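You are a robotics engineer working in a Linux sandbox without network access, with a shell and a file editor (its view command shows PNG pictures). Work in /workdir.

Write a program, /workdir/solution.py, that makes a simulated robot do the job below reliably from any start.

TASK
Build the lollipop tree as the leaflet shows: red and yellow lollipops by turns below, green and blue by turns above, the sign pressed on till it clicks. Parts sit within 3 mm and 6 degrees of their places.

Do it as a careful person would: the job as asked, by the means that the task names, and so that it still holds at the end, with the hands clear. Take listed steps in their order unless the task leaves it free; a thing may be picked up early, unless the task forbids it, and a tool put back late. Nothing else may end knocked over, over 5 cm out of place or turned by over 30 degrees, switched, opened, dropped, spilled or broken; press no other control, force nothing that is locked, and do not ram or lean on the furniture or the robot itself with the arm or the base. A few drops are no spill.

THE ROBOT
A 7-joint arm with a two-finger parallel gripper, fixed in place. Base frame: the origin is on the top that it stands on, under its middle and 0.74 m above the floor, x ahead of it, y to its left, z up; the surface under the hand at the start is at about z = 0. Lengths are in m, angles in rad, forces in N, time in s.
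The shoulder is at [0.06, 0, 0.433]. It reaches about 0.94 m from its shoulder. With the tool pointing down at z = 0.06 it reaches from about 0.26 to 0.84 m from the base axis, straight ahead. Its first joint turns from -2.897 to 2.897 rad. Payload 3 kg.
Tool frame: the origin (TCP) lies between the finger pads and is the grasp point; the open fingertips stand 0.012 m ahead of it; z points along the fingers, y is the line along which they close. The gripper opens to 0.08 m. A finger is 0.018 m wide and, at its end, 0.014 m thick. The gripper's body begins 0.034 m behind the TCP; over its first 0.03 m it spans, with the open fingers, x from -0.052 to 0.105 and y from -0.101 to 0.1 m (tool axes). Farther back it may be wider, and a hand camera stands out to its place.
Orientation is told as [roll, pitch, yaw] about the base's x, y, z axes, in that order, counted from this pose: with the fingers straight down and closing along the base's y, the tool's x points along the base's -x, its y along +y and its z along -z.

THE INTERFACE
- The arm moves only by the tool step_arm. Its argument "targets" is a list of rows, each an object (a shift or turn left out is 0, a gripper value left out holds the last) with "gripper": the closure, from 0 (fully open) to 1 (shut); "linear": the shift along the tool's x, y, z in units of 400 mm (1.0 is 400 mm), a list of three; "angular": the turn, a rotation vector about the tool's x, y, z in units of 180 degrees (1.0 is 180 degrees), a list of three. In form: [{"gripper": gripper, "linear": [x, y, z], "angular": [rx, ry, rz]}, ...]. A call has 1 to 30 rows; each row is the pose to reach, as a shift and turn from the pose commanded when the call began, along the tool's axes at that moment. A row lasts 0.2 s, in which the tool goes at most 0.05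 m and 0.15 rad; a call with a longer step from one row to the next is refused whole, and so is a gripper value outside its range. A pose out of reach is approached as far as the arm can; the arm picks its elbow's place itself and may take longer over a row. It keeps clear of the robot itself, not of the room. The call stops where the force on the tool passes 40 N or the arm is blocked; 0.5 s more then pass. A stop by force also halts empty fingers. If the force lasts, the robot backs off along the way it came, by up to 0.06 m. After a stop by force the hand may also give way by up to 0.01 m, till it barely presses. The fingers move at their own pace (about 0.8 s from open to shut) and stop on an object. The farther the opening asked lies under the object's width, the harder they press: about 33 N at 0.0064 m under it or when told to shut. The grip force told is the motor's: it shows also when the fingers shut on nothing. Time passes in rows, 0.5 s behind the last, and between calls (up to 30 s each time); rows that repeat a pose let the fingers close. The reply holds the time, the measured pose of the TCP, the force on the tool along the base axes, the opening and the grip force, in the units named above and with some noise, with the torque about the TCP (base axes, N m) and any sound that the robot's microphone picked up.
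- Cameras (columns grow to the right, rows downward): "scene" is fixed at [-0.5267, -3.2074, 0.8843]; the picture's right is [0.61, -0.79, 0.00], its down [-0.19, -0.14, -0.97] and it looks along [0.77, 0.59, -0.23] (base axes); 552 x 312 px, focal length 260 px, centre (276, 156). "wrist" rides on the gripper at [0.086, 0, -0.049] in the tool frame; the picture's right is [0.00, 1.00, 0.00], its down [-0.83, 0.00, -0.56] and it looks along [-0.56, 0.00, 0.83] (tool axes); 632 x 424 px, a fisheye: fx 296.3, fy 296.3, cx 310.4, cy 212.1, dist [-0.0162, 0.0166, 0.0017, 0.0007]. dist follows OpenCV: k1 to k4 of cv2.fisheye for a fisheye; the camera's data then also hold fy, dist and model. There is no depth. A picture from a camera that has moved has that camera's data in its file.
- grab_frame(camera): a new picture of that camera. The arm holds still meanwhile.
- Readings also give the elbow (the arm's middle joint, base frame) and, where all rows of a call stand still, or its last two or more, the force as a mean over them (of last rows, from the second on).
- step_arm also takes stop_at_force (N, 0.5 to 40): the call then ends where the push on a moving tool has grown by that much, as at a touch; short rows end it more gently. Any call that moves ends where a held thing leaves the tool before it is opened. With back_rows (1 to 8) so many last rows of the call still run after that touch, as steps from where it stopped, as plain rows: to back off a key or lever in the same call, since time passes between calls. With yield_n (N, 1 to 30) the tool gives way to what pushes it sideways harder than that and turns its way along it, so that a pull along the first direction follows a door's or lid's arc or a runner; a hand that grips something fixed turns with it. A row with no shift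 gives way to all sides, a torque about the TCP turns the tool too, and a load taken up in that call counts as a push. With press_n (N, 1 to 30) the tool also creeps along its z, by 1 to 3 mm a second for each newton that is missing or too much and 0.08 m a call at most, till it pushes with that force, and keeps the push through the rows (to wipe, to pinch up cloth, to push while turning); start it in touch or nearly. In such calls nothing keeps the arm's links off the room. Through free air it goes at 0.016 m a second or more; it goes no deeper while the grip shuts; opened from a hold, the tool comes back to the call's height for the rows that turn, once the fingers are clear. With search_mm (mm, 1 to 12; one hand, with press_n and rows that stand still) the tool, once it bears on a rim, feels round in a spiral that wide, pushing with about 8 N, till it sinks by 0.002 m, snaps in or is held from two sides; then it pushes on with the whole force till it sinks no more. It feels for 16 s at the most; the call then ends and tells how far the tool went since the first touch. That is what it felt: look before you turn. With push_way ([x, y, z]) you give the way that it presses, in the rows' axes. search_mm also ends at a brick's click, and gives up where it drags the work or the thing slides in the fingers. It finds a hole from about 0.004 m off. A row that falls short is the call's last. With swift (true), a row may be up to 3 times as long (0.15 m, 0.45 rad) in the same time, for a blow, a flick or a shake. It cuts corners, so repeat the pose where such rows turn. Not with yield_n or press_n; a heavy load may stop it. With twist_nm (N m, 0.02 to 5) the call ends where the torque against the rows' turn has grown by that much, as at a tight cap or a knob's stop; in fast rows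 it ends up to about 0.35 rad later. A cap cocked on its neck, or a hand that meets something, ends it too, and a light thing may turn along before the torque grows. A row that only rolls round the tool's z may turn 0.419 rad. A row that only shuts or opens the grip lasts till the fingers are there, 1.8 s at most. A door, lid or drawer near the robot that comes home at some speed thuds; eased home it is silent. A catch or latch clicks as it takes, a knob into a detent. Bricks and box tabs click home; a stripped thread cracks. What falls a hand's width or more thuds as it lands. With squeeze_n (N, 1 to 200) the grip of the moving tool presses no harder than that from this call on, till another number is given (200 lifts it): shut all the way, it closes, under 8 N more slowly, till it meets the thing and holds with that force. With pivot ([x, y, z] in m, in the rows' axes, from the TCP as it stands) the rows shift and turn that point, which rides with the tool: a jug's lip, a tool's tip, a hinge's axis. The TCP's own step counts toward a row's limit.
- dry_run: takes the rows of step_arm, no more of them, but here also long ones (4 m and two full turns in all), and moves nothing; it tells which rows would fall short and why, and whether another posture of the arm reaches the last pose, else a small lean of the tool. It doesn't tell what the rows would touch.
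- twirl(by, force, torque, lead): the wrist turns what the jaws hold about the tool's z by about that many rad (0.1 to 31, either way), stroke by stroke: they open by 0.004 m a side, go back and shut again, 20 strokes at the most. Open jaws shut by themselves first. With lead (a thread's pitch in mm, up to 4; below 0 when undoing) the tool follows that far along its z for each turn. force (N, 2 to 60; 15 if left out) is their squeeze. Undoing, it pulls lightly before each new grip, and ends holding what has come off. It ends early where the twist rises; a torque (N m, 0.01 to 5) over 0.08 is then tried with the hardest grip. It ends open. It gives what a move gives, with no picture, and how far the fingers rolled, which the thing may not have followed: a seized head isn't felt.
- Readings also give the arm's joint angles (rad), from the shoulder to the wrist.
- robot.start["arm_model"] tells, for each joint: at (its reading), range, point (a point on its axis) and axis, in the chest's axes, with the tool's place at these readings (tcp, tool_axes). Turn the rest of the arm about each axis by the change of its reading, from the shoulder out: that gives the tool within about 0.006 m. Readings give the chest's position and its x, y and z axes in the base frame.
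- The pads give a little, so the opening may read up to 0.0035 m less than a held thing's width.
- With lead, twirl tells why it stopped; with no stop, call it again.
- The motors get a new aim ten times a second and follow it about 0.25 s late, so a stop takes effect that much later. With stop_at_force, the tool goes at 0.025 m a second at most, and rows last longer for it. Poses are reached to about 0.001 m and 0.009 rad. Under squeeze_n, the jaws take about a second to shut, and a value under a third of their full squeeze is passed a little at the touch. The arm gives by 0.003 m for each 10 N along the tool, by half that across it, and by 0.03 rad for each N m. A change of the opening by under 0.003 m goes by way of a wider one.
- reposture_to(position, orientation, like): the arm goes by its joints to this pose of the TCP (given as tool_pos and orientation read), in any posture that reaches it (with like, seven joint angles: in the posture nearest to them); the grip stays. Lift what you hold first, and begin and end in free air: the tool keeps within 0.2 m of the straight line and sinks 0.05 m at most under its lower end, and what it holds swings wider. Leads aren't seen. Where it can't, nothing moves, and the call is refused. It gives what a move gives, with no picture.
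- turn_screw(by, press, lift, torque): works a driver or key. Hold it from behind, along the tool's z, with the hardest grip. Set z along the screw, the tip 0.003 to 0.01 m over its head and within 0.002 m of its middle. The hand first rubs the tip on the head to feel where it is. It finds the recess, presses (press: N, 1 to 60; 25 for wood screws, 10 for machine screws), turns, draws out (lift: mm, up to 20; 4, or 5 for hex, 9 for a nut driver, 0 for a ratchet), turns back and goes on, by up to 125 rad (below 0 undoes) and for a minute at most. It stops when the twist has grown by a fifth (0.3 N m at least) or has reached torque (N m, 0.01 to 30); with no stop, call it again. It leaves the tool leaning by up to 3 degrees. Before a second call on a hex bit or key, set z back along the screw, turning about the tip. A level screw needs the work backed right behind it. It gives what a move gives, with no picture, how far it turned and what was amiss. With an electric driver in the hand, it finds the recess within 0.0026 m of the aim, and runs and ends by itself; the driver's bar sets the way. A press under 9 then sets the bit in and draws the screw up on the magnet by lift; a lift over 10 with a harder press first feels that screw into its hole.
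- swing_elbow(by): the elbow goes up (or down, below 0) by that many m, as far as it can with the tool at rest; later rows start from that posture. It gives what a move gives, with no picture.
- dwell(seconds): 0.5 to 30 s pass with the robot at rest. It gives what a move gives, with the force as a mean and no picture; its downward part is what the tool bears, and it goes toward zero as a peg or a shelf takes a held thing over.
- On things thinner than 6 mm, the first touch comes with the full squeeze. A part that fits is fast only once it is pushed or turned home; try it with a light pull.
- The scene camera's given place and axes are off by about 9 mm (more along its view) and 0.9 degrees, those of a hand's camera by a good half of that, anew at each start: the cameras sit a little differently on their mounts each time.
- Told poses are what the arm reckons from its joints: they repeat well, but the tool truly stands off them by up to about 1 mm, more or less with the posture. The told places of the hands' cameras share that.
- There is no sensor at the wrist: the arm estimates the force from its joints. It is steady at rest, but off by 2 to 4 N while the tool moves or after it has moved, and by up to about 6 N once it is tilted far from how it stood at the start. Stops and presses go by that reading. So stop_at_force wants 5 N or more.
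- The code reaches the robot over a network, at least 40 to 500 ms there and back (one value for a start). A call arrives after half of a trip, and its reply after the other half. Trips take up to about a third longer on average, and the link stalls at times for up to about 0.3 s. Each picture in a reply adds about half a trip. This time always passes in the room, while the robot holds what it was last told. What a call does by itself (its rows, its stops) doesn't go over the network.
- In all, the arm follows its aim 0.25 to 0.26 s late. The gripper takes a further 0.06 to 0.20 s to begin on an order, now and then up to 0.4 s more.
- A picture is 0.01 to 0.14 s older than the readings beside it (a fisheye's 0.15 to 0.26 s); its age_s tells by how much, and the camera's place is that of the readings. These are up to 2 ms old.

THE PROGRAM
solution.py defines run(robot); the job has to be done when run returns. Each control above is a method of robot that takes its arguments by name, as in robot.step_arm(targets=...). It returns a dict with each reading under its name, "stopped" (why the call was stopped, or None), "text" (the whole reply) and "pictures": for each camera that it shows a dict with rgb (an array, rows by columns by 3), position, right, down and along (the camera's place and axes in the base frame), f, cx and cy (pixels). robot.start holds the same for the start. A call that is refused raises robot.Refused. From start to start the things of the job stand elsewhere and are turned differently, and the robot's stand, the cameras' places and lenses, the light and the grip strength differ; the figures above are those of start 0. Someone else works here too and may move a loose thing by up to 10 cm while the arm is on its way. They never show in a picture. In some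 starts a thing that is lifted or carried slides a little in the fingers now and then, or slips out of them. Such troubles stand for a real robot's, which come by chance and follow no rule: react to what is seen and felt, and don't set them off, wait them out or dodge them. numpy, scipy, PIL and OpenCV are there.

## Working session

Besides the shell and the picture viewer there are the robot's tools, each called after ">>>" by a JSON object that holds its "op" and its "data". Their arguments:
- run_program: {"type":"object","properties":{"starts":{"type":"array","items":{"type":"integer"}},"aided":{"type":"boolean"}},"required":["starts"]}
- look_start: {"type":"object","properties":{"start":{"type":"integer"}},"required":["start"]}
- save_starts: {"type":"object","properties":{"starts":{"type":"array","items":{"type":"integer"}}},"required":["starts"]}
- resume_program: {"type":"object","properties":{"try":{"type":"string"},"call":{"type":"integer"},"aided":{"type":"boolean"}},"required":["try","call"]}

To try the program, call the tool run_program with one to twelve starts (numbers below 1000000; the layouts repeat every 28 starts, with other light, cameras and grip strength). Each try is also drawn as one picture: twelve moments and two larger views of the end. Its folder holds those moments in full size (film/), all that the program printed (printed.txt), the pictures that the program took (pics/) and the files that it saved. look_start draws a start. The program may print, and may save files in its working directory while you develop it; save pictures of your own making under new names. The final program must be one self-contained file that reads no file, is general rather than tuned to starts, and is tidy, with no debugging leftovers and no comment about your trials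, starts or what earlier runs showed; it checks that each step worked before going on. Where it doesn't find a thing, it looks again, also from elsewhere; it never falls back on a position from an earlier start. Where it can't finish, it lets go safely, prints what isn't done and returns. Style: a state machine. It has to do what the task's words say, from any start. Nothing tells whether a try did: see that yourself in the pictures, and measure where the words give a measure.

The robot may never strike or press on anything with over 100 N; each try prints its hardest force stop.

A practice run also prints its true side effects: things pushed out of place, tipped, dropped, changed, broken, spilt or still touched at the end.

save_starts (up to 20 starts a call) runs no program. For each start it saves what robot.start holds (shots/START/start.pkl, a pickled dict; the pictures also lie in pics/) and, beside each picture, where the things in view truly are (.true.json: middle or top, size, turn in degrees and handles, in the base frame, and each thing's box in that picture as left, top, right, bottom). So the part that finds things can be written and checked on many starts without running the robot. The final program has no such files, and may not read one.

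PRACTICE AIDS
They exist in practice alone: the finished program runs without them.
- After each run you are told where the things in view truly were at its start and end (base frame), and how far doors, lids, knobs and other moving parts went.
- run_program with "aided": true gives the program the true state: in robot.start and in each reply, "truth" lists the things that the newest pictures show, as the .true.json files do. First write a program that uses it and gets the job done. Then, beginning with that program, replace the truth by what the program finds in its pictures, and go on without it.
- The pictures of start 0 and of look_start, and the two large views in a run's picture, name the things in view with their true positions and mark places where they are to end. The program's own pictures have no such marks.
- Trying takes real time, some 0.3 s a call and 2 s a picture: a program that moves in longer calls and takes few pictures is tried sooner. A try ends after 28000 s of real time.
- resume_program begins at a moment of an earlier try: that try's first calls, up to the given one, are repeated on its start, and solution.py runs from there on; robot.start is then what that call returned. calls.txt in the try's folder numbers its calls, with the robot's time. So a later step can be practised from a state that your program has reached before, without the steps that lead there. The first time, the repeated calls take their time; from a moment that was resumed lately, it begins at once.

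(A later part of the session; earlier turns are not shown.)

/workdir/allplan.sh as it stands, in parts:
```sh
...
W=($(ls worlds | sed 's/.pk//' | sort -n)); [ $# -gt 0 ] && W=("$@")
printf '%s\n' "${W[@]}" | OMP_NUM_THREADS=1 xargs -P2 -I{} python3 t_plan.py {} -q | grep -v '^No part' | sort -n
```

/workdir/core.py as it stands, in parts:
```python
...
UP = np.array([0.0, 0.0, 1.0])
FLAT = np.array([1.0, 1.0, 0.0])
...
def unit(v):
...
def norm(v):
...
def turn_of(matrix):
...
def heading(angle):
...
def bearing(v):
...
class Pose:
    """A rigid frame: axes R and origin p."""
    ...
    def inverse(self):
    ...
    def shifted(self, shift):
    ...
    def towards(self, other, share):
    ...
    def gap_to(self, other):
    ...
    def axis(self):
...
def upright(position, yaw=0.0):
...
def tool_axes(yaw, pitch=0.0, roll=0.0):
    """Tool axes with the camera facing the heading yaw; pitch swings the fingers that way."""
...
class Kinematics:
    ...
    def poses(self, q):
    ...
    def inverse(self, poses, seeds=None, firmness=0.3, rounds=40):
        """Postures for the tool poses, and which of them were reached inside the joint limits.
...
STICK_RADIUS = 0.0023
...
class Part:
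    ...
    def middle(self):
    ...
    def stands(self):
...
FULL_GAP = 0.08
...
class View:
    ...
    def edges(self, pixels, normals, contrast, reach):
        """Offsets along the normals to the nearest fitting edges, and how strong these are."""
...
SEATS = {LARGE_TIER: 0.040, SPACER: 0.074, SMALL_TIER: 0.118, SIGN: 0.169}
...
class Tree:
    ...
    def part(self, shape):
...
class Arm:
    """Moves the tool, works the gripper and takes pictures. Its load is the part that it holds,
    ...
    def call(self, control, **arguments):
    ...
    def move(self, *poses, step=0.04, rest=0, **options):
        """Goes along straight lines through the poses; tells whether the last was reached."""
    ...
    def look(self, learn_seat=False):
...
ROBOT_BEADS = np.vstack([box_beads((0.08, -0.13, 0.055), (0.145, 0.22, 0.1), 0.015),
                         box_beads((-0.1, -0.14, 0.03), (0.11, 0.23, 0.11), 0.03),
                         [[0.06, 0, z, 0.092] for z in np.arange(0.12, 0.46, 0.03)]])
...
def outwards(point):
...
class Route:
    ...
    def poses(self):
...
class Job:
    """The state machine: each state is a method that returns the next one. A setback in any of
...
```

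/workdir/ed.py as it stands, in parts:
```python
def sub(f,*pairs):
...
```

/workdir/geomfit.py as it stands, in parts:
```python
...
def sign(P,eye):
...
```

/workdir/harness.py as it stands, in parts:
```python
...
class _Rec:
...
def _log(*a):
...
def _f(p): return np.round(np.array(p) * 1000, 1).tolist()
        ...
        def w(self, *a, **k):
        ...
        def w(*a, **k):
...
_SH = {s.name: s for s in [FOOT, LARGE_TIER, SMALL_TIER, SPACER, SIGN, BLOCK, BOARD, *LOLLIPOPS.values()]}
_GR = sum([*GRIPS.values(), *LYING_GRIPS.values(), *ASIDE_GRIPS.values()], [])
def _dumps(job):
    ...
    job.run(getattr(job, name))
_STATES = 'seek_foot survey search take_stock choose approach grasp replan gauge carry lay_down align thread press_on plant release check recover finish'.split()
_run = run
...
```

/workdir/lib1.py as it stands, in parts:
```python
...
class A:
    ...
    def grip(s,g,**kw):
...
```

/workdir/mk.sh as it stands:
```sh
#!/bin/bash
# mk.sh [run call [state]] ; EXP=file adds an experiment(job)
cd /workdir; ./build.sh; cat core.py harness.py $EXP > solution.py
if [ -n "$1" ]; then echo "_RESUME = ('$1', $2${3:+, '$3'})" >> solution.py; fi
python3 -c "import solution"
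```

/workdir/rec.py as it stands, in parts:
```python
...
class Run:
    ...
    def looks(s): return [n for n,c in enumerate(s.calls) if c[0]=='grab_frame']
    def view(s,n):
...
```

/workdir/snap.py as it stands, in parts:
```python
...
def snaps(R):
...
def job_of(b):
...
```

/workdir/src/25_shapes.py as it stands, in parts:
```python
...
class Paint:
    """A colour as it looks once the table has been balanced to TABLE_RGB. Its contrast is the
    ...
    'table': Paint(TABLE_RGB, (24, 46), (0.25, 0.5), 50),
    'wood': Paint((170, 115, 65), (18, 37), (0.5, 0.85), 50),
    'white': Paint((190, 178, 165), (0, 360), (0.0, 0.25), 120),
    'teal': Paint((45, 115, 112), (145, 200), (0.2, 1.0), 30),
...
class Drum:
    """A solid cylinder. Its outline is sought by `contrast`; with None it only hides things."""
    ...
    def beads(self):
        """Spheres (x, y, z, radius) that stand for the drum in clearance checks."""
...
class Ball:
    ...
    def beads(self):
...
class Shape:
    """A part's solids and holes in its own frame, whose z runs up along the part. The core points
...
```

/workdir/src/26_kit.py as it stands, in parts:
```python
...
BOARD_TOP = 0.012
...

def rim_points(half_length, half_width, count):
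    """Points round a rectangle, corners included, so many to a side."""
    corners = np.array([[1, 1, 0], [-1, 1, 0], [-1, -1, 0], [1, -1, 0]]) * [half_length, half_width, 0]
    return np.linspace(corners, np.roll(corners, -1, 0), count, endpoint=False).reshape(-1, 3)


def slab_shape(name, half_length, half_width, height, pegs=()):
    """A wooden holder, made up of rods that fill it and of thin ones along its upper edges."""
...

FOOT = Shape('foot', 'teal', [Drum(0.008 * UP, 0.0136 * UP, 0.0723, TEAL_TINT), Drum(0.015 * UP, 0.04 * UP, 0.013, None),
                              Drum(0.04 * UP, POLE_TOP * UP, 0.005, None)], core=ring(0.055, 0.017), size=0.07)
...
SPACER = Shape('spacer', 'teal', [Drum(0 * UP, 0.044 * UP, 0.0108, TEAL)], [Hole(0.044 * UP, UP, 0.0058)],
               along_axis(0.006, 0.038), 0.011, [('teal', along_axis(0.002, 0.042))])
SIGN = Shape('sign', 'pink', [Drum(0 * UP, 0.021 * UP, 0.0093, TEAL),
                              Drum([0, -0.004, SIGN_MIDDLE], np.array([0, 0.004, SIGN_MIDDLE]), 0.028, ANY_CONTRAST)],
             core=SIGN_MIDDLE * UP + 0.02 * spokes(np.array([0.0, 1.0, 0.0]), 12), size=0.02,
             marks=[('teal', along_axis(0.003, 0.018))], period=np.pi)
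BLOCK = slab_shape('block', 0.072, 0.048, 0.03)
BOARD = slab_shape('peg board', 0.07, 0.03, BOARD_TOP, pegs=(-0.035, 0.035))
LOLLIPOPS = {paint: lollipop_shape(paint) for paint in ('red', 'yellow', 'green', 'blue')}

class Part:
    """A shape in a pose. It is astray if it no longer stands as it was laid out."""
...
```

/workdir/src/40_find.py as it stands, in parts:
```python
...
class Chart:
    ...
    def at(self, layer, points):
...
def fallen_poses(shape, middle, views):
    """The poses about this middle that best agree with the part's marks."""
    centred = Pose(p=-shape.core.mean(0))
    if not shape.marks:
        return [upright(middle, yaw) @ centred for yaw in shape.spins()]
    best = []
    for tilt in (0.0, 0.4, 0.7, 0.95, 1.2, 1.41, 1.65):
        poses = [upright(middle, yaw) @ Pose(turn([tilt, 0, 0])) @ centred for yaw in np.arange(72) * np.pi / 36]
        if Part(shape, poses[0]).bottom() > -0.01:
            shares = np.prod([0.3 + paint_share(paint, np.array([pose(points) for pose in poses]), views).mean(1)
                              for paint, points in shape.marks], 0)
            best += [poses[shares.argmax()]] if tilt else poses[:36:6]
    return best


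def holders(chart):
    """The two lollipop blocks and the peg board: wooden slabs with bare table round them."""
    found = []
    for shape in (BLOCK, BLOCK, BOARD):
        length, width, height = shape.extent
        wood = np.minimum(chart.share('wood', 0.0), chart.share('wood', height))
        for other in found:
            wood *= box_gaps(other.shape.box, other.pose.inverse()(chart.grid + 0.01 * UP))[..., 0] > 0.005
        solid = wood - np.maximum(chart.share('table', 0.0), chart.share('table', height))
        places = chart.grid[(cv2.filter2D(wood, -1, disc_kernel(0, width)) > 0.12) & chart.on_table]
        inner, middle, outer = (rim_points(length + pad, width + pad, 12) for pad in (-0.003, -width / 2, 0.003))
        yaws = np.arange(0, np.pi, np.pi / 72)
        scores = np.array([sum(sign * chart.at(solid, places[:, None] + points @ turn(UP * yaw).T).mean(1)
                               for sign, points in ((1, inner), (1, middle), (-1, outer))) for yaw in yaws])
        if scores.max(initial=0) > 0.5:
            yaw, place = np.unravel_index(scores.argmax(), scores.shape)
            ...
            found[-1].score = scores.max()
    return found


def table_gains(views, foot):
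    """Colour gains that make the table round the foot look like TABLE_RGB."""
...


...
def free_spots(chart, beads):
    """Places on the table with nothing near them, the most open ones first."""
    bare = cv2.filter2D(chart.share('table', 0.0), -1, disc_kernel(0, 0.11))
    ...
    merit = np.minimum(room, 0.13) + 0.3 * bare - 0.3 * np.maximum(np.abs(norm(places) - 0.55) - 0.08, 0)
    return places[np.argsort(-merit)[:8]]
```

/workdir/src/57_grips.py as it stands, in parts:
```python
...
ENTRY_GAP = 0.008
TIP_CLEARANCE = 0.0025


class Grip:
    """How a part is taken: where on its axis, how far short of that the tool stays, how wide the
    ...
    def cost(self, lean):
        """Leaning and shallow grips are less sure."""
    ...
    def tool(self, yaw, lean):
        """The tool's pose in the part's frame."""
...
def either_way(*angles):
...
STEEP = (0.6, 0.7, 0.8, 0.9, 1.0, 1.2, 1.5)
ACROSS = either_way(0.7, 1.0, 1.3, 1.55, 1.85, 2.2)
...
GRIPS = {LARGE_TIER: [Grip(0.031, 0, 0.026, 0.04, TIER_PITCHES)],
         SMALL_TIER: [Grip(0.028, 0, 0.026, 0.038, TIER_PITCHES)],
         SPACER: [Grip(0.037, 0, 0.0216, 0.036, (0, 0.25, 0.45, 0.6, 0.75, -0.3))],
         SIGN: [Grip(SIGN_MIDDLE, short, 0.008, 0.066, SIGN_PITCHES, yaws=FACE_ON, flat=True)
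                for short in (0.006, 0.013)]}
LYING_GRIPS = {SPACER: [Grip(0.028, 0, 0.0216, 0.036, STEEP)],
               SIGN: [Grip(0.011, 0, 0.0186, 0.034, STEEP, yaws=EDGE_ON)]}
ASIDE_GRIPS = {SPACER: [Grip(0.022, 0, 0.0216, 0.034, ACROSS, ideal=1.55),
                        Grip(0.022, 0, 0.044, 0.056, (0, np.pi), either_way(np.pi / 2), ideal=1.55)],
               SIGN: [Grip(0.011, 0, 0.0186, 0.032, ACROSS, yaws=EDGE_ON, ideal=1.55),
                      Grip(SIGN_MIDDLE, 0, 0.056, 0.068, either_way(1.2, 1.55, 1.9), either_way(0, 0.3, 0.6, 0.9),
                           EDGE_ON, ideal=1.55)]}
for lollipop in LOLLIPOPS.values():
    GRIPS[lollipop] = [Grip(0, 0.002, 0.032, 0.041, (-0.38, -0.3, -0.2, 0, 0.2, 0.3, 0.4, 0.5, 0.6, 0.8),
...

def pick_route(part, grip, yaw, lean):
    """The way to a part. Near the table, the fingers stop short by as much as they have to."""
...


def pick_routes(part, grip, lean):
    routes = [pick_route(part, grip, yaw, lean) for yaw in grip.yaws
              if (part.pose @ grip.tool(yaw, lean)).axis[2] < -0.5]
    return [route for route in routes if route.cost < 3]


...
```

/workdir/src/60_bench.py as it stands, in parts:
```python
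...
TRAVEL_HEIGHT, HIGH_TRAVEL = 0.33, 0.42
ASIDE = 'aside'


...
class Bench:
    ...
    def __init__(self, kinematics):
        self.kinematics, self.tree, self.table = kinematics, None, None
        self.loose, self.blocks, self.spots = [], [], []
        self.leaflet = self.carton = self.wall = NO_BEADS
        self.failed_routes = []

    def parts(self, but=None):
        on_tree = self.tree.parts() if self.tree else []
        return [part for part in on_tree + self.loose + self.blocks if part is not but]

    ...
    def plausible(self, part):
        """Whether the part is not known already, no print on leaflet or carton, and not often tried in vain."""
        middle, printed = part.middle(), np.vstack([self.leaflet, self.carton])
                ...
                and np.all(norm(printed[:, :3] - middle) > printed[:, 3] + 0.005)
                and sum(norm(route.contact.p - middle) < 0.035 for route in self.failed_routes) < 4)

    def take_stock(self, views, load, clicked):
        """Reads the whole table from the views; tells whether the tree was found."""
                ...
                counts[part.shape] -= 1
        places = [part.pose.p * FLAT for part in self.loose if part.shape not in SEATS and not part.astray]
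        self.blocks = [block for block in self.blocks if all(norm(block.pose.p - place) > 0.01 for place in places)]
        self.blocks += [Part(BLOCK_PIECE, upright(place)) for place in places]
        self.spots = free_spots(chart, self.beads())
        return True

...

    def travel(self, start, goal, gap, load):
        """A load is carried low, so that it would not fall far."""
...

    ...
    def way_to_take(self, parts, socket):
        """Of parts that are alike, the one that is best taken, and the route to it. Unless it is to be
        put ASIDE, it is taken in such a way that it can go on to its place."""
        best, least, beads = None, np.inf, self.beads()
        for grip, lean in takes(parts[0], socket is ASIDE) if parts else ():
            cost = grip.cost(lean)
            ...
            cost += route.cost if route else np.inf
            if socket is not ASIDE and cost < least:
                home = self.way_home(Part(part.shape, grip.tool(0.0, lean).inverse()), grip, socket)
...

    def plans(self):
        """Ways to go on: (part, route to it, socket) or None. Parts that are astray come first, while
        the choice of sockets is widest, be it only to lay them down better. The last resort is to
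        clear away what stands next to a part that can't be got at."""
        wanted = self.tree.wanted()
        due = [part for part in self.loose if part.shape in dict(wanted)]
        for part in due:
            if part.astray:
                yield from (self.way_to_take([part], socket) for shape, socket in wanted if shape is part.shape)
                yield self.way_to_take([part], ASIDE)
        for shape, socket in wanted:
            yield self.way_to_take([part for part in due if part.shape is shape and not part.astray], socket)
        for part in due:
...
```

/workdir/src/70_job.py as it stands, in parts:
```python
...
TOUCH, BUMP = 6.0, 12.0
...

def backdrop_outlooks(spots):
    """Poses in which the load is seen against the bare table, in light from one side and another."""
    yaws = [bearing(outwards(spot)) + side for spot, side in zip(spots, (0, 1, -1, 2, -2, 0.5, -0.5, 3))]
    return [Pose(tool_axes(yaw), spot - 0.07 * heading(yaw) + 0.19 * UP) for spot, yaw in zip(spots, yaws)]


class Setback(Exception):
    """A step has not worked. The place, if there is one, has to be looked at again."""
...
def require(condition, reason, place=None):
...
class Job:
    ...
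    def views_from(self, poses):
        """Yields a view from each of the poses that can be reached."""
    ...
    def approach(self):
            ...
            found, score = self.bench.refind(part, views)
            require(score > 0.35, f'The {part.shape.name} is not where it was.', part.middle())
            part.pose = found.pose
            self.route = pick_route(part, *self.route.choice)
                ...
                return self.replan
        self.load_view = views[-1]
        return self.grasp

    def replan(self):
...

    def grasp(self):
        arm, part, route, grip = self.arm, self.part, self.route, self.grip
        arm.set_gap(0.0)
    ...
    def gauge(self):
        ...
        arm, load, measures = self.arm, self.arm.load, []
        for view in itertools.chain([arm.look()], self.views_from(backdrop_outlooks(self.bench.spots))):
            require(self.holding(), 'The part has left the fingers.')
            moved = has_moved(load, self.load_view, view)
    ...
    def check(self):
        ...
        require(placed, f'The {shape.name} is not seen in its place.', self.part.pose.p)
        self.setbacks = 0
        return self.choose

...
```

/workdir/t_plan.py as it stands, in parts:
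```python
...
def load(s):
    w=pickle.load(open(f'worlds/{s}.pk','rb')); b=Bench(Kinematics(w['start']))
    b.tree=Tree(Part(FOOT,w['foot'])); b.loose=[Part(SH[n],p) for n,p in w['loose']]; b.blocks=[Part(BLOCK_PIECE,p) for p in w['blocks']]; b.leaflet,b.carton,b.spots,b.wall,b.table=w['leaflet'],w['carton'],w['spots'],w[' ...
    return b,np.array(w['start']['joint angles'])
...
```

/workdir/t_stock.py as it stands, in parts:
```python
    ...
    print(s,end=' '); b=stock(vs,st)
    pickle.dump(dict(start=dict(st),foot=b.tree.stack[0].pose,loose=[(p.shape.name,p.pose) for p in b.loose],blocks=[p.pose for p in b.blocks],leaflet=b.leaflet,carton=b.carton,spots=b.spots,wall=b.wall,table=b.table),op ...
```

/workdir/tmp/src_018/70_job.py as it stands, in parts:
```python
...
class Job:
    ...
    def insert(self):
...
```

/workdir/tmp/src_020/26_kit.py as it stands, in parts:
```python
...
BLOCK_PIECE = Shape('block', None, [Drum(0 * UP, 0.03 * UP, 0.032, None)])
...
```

```bash
cd /workdir && python3 - <<'PY'
from ed import sub
sub('src/25_shapes.py',"""    'wood': Paint((170, 115, 65), (18, 37), (0.5, 0.85), 50),
""","")
s=open('src/26_kit.py').read()
a=s.index('def rim_points'); b=s.index('FOOT = Shape(')
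s=s[:a]+'''def holder_shape(name, half_length, half_width, height, places, peg=0.0):
    """A slab with places for parts to stand, made up of rods that fill it and thin ones along its upper edges."""
    radius, places = height / 2, np.array([(x, y, 0) for x, y in places])
    rods = [np.array([[-1], [1]]) * [half_length - radius / 2, 0, 0] + [0, y, radius]
            for y in np.linspace(radius - half_width, half_width - radius, int(2 * half_width / radius) - 2)]
    corners = np.array([[1, 1, 1], [-1, 1, 1], [-1, -1, 1], [1, -1, 1]]) * [half_length, half_width, height]
    corners -= 0.003 * np.sign(corners)
    solids = ([Drum(*ends, radius, None) for ends in rods]
              + [Drum(*ends, 0.003, None) for ends in zip(corners, np.roll(corners, 1, 0))]
              + [Drum(place + height * UP, place + (height + peg) * UP, 0.005, None) for place in places if peg])
    return Shape(name, None, solids, core=places)


'''+s[b:]
open('src/26_kit.py','w').write(s)
sub('src/26_kit.py',"""BLOCK = slab_shape('block', 0.072, 0.048, 0.03)
BOARD = slab_shape('peg board', 0.07, 0.03, BOARD_TOP, pegs=(-0.035, 0.035))
""","""BLOCK = holder_shape('block', 0.072, 0.048, 0.03, itertools.product((-0.048, 0, 0.048), (-0.024, 0.024)))
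BOARD = holder_shape('peg board', 0.07, 0.03, BOARD_TOP, ((-0.035, 0), (0.035, 0)), peg=0.014)
""")
s=open('src/40_find.py').read()
a=s.index('def holders'); b=s.index('def table_gains')
s=s[:a]+'''def holder_under(shape, parts):
    """The holder in which most of these parts stand, or None if they are too few to tell."""
    places, best, most = np.array([part.pose.p * FLAT for part in parts]), None, 0.6 * len(shape.core)
    for p, q in itertools.combinations(places, 2):
        for a, b in itertools.permutations(shape.core, 2):
            if abs(norm(q - p) - norm(b - a)) < 0.006:
                pose = upright((p + q) / 2, bearing(q - p) - bearing(b - a)) @ Pose(p=-(a + b) / 2)
                filled = np.sum(np.exp(-(norm(pose(shape.core)[:, None] - places).min(1) / 0.008) ** 2))
                if filled > most:
                    best, most = Part(shape, pose), filled
    return best


'''+s[b:]
open('src/40_find.py','w').write(s)
sub('src/40_find.py','''    """Places on the table with nothing near them, the most open ones first."""''','''    """Places on the table with nothing near them, well apart, the most open ones first."""''',
"""    return places[np.argsort(-merit)[:8]]""","""    spots = []
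    for place in places[np.argsort(-merit)]:
        spots += [place] * all(norm(place - spot) > 0.06 for spot in spots)
    return spots[:8]""")
sub('src/60_bench.py',"self.loose, self.blocks, self.spots = [], [], []","self.loose, self.holders, self.spots = [], [], []",
"self.loose + self.blocks if","self.loose + self.holders if",
"""        places = [part.pose.p * FLAT for part in self.loose if part.shape not in SEATS and not part.astray]
        self.blocks = [block for block in self.blocks if all(norm(block.pose.p - place) > 0.01 for place in places)]
        self.blocks += [Part(BLOCK_PIECE, upright(place)) for place in places]
""","""        self.note_holders(BLOCK, LOLLIPOPS.values())
        self.note_holders(BOARD, (SPACER, SIGN))
""","""    def take_stock(self, views, load""","""    def note_holders(self, shape, contents):
        \"\"\"Locates blocks or the peg board by what stands in them. Emptied ones are taken to stay put.\"\"\"
        parts = [part for part in self.loose if part.shape in contents and not part.astray]
        while holder := holder_under(shape, parts):
            self.holders = [old for old in self.holders if old.shape is not shape
                            or norm(old.pose.p - holder.pose.p) > 0.11] + [holder]
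            parts = [part for part in parts if norm((part.pose.p - holder.pose.p) * FLAT) > 0.07]

    def take_stock(self, views, load""")
PY
./build.sh; python3 -V; cat > t_wood.py <<'EOF'
from snap import *
import time
def stock_views(R,k=0):
    S=snaps(R); ts=[s for s in S if s[1]=='take_stock']; n=ts[k][0]
    sv=[s[0] for s in S if s[1] in('survey','seek_foot') and s[0]<=n][-1]
    j=job_of(ts[k][2]); V=[R.view(i) for i in R.looks() if sv<i<=n]
    for v in V: v.rig=j.arm.rig
    return j,V
if __name__=='__main__':
    for r in sys.argv[1:]:
        R=Run(r); S=snaps(R); b=job_of([s for s in S if s[1]=='choose'][0][2]).bench; b.holders=[]; out=[]
        b.note_holders(BLOCK,LOLLIPOPS.values()); b.note_holders(BOARD,(SPACER,SIGN))
        for h in b.holders:
            d=[min(norm((p.pose.p-x)*FLAT) for p in b.loose) for x in h.pose(h.shape.core)]
            out.append(f'{h.shape.name} {h.pose.p.round(3).tolist()} {np.degrees(h.pose.yaw):.0f} {np.round(np.array(d)*1000).astype(int).tolist()}')
        print(r,len(b.loose),*out)
    print(len(BLOCK.beads),len(BOARD.beads),len(b.beads()))
EOF
python3 t_wood.py 025s55 025s31 025s38 025s42 024s30 024s33 024s32 024s35
```

```text
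Python 3.13.15
025s55 16 block [0.314, 0.149, 0.0] -174 [1, 1, 1, 1, 1, 3] block [0.718, 0.147, 0.0] 174 [1, 1, 1, 1, 1, 2] peg board [0.9, 0.01, 0.0] -30 [0, 0]
025s31 16 block [0.619, -0.447, 0.0] -29 [0, 0, 0, 1, 1, 2] block [0.229, -0.06, 0.0] -72 [2, 2, 2, 2, 1, 2] peg board [0.376, 0.181, 0.0] 129 [0, 0]
025s38 16 block [0.684, 0.081, 0.0] 1 [1, 0, 0, 1, 1, 2] block [0.271, 0.099, 0.0] -167 [2, 2, 2, 1, 3, 1] peg board [0.133, 0.3, 0.0] 158 [0, 0]
025s42 16 block [0.554, -0.438, 0.0] 110 [3, 1, 1, 0, 0, 1] block [0.304, -0.007, 0.0] 143 [2, 2, 1, 2, 1, 2] peg board [0.406, 0.176, 0.0] 131 [0, 0]
024s30 16 block [0.265, 0.002, 0.0] -35 [2, 2, 1, 1, 1, 2] block [0.602, -0.495, 0.0] 105 [3, 1, 1, 1, 1, 1] peg board [0.344, 0.114, 0.0] 115 [0, 0]
024s33 16 block [0.665, -0.408, 0.0] -32 [0, 1, 1, 0, 0, 3] block [0.31, -0.123, 0.0] 127 [2, 2, 1, 1, 2, 1] peg board [0.289, 0.159, 0.0] 148 [1, 1]
024s32 16 block [0.636, -0.444, 0.0] -17 [0, 0, 0, 1, 1, 2] block [0.273, -0.06, 0.0] 166 [3, 0, 0, 0, 2, 2] peg board [0.358, 0.197, 0.0] 150 [0, 0]
024s35 16 block [0.23, 0.25, 0.0] 152 [0, 1, 0, 1, 1, 2] block [0.766, 0.145, 0.0] -34 [2, 1, 1, 1, 1, 1] peg board [0.779, -0.022, 0.0] -3 [0, 0]
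162 266 2309
```

```bash
cd /workdir && python3 - <<'PY'
from ed import sub
sub('src/40_find.py',"for tilt in (0.0, 0.4, 0.7, 0.95, 1.2, 1.41, 1.65):","for tilt in (0.0, 0.4, 0.7, 0.95, 1.2, 1.41, 1.65, 1.9):")
s=open('src/57_grips.py').read()
a=s.index('for lollipop in LOLLIPOPS.values():'); b=s.index('def pick_route(')
s=s[:a]+'''ROLL_GRIPS = {SPACER: [Grip(0.022, 0.027, 0.0, 0.0, ACROSS, ideal=1.55)]}
for lollipop in LOLLIPOPS.values():
    GRIPS[lollipop] = [Grip(0, -0.002, 0.032, 0.041, (-0.38, -0.3, -0.2, 0, 0.2, 0.3, 0.4, 0.5, 0.6, 0.8),
                            either_way(0, 0.15, 0.3))]
    LYING_GRIPS[lollipop] = [Grip(0, 0, 0.032, 0.046, (0.4, 0.5) + STEEP, either_way(0, 0.3))]
    ASIDE_GRIPS[lollipop] = [Grip(0, 0.002, 0.032, 0.043, [0.3, 0.5] + ACROSS, either_way(0, 0.35, 0.7, 1), ideal=1.4),
                             Grip(-0.045, 0, 2 * STICK_RADIUS, 0.015, ACROSS, ideal=1.4),
                             Grip(-0.07, 0, 2 * STICK_RADIUS, 0.015, ACROSS, ideal=1.4)]
    ROLL_GRIPS[lollipop] = [Grip(0, 0.033, 0.0, 0.0, ACROSS, ideal=1.4)]


def takes(part, aim):
    """The ways to take the part, each a grip and a lean, the best ones first. A part that is only
    to be put ASIDE may be taken in more ways than one that is to go onto the tree."""
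    grips = GRIPS[part.shape]
    if aim is ROLL:
        grips = ROLL_GRIPS.get(part.shape, []) if not part.stands() else []
    elif part.shape in LYING_GRIPS and not (part.stands() and part.shape in SEATS):
        grips = ASIDE_GRIPS[part.shape] if aim is ASIDE else grips if part.stands() else LYING_GRIPS[part.shape]
    return sorted(((grip, lean) for grip in grips for lean in grip.leans), key=lambda take: take[0].cost(take[1]))


'''+s[b:]
open('src/57_grips.py','w').write(s)
sub('src/57_grips.py',"TIP_CLEARANCE = 0.0025\n","TIP_CLEARANCE = 0.0025\nASIDE, ROLL = 'aside', 'roll'\n",
"""    routes = [pick_route(part, grip, yaw, lean) for yaw in grip.yaws
              if (part.pose @ grip.tool(yaw, lean)).axis[2] < -0.5]""","""    steepness = 0.5 if grip.opening else 0.9
    routes = [pick_route(part, grip, yaw, lean) for yaw in grip.yaws
              if (part.pose @ grip.tool(yaw, lean)).axis[2] < -steepness]""")
sub('src/60_bench.py',"ASIDE = 'aside'\n","","        self.failed_routes = []\n","        self.failed_routes, self.mirages = [], []\n",
"and not often tried in vain.","and not often sought in vain.",
"sum(norm(route.contact.p - middle) < 0.035 for route in self.failed_routes) < 4)","sum(norm(place - middle) < 0.02 for place in self.mirages) < 3)",
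"""Unless it is to be
        put ASIDE, it is taken in such a way that it can go on to its place.""","""Unless it is to be
        put ASIDE or to ROLL, it is taken in such a way that it can go on to its place.""",
"takes(parts[0], socket is ASIDE)","takes(parts[0], socket)","if socket is not ASIDE and cost < least:","if socket not in (ASIDE, ROLL) and cost < least:",
"""The last resort is to
        clear away what stands next to a part that can't be got at.""","""A part that can't be
        got at is rolled into the open; the last resort is to clear away what stands next to it.""",
"""        for part in due:
            near = sorted((other for other in self.loose if not other.astray), key=lambda other: norm(other.middle() - part.middle()))
            yield from (self.way_to_take([other], ASIDE) for other in near if norm(other.middle() - part.middle()) < 0.1)
""","""        for part in due:
            if sum(norm(route.contact.p - part.middle()) < 0.06 for route in self.failed_routes) < 6:
                yield self.way_to_take([part], ROLL)
            near = {other: norm(other.middle() - part.middle()) for other in self.loose if not other.astray}
            yield from (self.way_to_take([other], ASIDE) for other in sorted(near, key=near.get) if near[other] < 0.1)
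""",
"""    def travel(self, start, goal, gap, load):""","""    def room_about(self, part, shift):
        \"\"\"How far the part's middle, so shifted, would be from the other things.\"\"\"
        beads = np.vstack([ROBOT_BEADS, self.leaflet, self.carton] + [other.beads() for other in self.parts(but=part)])
        return np.min(norm(beads[:, :3] - part.middle() - shift) - beads[:, 3])

    def travel(self, start, goal, gap, load):""")
sub('src/70_job.py','''def backdrop_outlooks(spots):
    """Poses in which the load is seen against the bare table, in light from one side and another."""
    yaws = [bearing(outwards(spot)) + side for spot, side in zip(spots, (0, 1, -1, 2, -2, 0.5, -0.5, 3))]
    return [Pose(tool_axes(yaw), spot - 0.07 * heading(yaw) + 0.19 * UP) for spot, yaw in zip(spots, yaws)]
''','''def backdrop_outlooks(spots, here):
    """Poses in which the load is seen against the bare table, in light from one side and another."""
    spots = sorted(spots, key=lambda spot: norm(spot - here))
    views = [(spot, bearing(outwards(spot)) + side, height) for height in (0.19, 0.28) for spot in spots
             for side in (0, 1.3, -1.3, 2.8)]
    return [Pose(tool_axes(yaw), spot - 0.07 * heading(yaw) + height * UP) for spot, yaw, height in views]
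''',
"""        for view in itertools.chain([arm.look()], self.views_from(backdrop_outlooks(self.bench.spots))):
""","""        outlooks = backdrop_outlooks(self.bench.spots, arm.pose.p)[self.misses // 2 % 3::3]
        for view in itertools.chain([arm.look()], itertools.islice(self.views_from(outlooks), 6)):
""",
"""            require(score > 0.35, f'The {part.shape.name} is not where it was.', part.middle())
""","""            if score < 0.35:
                self.bench.mirages.append(part.middle())
                raise Setback(f'The {part.shape.name} is not where it was.', part.middle())
""",
"""        self.load_view = views[-1]
        return self.grasp
""","""        self.load_view = views[-1]
        return self.roll if self.socket is ROLL else self.grasp
""",
"""    def grasp(self):
""","""    def roll(self):
        \"\"\"Rolls the part a little towards the open, under the tips of the shut fingers.\"\"\"
        arm, part = self.arm, self.part
        across = 0.026 * unit(arm.pose.R[:, 1] * FLAT)
        stroke = max(across, -across, key=lambda shift: self.bench.room_about(part, shift / 2))
        arm.move(arm.pose.shifted(-0.012 * UP), step=0.002, stop_at_force=TOUCH)
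        pressed = arm.pose.shifted(-0.0012 * UP)
        arm.move(pressed, pressed.shifted(stroke), step=0.004, rest=1, stop_at_force=BUMP)
        self.way_back.insert(0, arm.pose.shifted(0.02 * UP))
        raise Setback(f'The {part.shape.name} had to be rolled clear.', part.middle())

    def grasp(self):
""",
"        self.setbacks = 0\n        return self.choose","        self.setbacks, self.bench.mirages = 0, []\n        return self.choose")
sub('harness.py',"*ASIDE_GRIPS.values()]","*ASIDE_GRIPS.values(), *ROLL_GRIPS.values()]","approach grasp replan","approach roll grasp replan")
sub('snap.py',"*ASIDE_GRIPS.values()]","*ASIDE_GRIPS.values(),*ROLL_GRIPS.values()]")
sub('t_plan.py',"b.blocks=[Part(BLOCK_PIECE,p) for p in w['blocks']]; ","b.note_holders(BLOCK,LOLLIPOPS.values()); b.note_holders(BOARD,(SPACER,SIGN)); ")
sub('t_stock.py',"blocks=[p.pose for p in b.blocks],","")
PY
./build.sh
./allplan.sh 2 3 10 27
```

```text
2 123s 0.0/0.0 0.7/0.0<0.45,0.0> 0.0/0.0 0.3/0.0<0.45,0.0> 0.3/[0.5]^0.5 0.3/0.2<-0.2,0> 0.3/0.0<-0.2,0> 0.3/[0.8]0.0<-0.2,0> 0.5/0.2<0.5,0> 0.5/0.0<0.6,0> 0.8/0.0<0.6,0> 3.9/0.0<0.2,0.15>T 0.3/[0.5]^0.5 0.3/0.1 [0.8]0.5/[0.8]0.4<0.8,0> 0.5/[0.8]0.1<0.8,0>
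3 77s 0.0/0.0 0.0/0.0<0.25,0.0> 0.1/0.0 0.3/0.0<0.25,0.0> 0.5/^0.1<-0.2,0> 0.3/[0.6]^0.1<-0.2,0> 0.3/0.1 0.3/[0.7]0.2 1.0/0.1<0.6,0> 0.4/0.4<0.8,0> 1.3/0.2<0.6,0> ASIDE:blue0.1<-1.0,0>/1.1 ASIDE:green0.1<-1.0,0>/1.4 2.1/2.5<0.8,-0.15> 1.7/0.6<0.8,0>T 1.0/0.8<0.8,0>T 0.3/0.0 0.3/0.0
10 132s 0.0/0.0 0.2/0.0<0.45,0.0> 0.1/0.0<0.15,0.0> 0.4/0.0<0.45,0.0> 0.5/[0.5]0.2<-0.2,0> 0.3/[0.8]^0.1<-0.2,0> 0.3/0.2 0.3/0.1 0.8/0.3<-0.38,0> 0.4/0.2<0.5,0> 1.6/0.0<0.2,0>T 3.0/0.0<0.2,0.15>T 0.3/[0.7]0.3<-0.2,0> 0.3/[0.6]0.1 0.5/[0.8]0.1<0.8,0> 0.6/0.0<0.6,0>
27 146s 0.6/0.0<-0.35,0.0> 0.0/0.0<0.25,0.0> 0.0/0.0 0.7/0.0<0.75,0.0> 0.4/[0.8]^0.5<-0.3,0> 0.3/[0.8]0.5 0.3/0.1<-0.2,0> 0.3/0.1 1.7/[0.8]0.2<0.2,-0.15> 1.2/0.0<-0.2,0> 1.6/0.0<0.2,0>T 1.3/0.0<0.2,0>T 0.3/[0.6]0.7<0.2,0> 0.3/0.2 1.2/0.0<0.2,0>T 1.0/[0.8]0.0
```

```bash
cd /workdir && cat > exp_drop.py <<'EOF'


# ================= FAULT INJECTION
import random as _rnd
_P_STACK, _P_LOLLY = 0.25, 0.6
_g0, _mv0, _hop0 = Job.grasp, Arm.move, Arm.hop
_S = {'n': -1}
def _grasp(self):
    first = not self.part.astray and self.socket is not ASIDE
    p = _P_STACK if self.part.shape in SEATS else _P_LOLLY
    _S['n'] = _rnd.choice([0, 1, 1, 1, 2, 2, 2, 3, 3, 4, 5]) if first and _rnd.random() < p else -1
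    return _g0(self)
def _due(arm):
    if not arm.load or arm.gap < 0.002: return False
    _S['n'] -= 1
    return _S['n'] == -1
def _drop(arm, poses):
    back = arm.pose.inverse(); g = float(1 - (arm.gap + 0.012) / FULL_GAP)
    _log('   DROP', arm.load.shape.name, _f(arm.pose.p), len(poses))
    rows = [{'linear': (m.p / 0.4).tolist(), 'angular': (turn_of(m.R) / np.pi).tolist()} for m in (back @ p for p in poses)] or [{}]
    rows[min(1, len(rows) - 1)]['gripper'] = g
    if not arm.call(arm.robot.step_arm, targets=rows + rows[-1:] * 2) and 'held' not in arm.stopped: arm.call(arm.robot.step_arm, targets=[{'gripper': g}])
    arm.call(arm.robot.step_arm, targets=[{'gripper': 1.0}])
    arm.stopped = 'the held thing left the tool'
    return False
def _move(arm, *poses, **k):
    if k.get('step', 1) < 0.005 or not poses or not _due(arm): return _mv0(arm, *poses, **k)
    _mv0(arm, arm.pose.towards(poses[0], _rnd.uniform(0.3, 1)))
    return _drop(arm, [])
def _hop(arm, start, end, splits=3):
    if splits < 3 or not _due(arm): return _hop0(arm, start, end, splits)
    f = _rnd.uniform(0.1, 0.8)
    _hop0(arm, start, start + f * (end - start), 2)
    P = arm.kinematics.poses(np.linspace(start + f * (end - start), end, 60)); out = [P[0]]
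    for a, b in zip(P, P[1:]):
        d, an = out[-1].gap_to(b)
        if d > 0.044 or an > 0.13: out.append(a)
    return _drop(arm, [p.shifted(arm.pose.p - P[0].p) for p in out[1:5]])
Job.grasp, Arm.move, Arm.hop = _grasp, _move, _hop
EOF
EXP=exp_drop.py ./mk.sh
```

```text
(no output)
```

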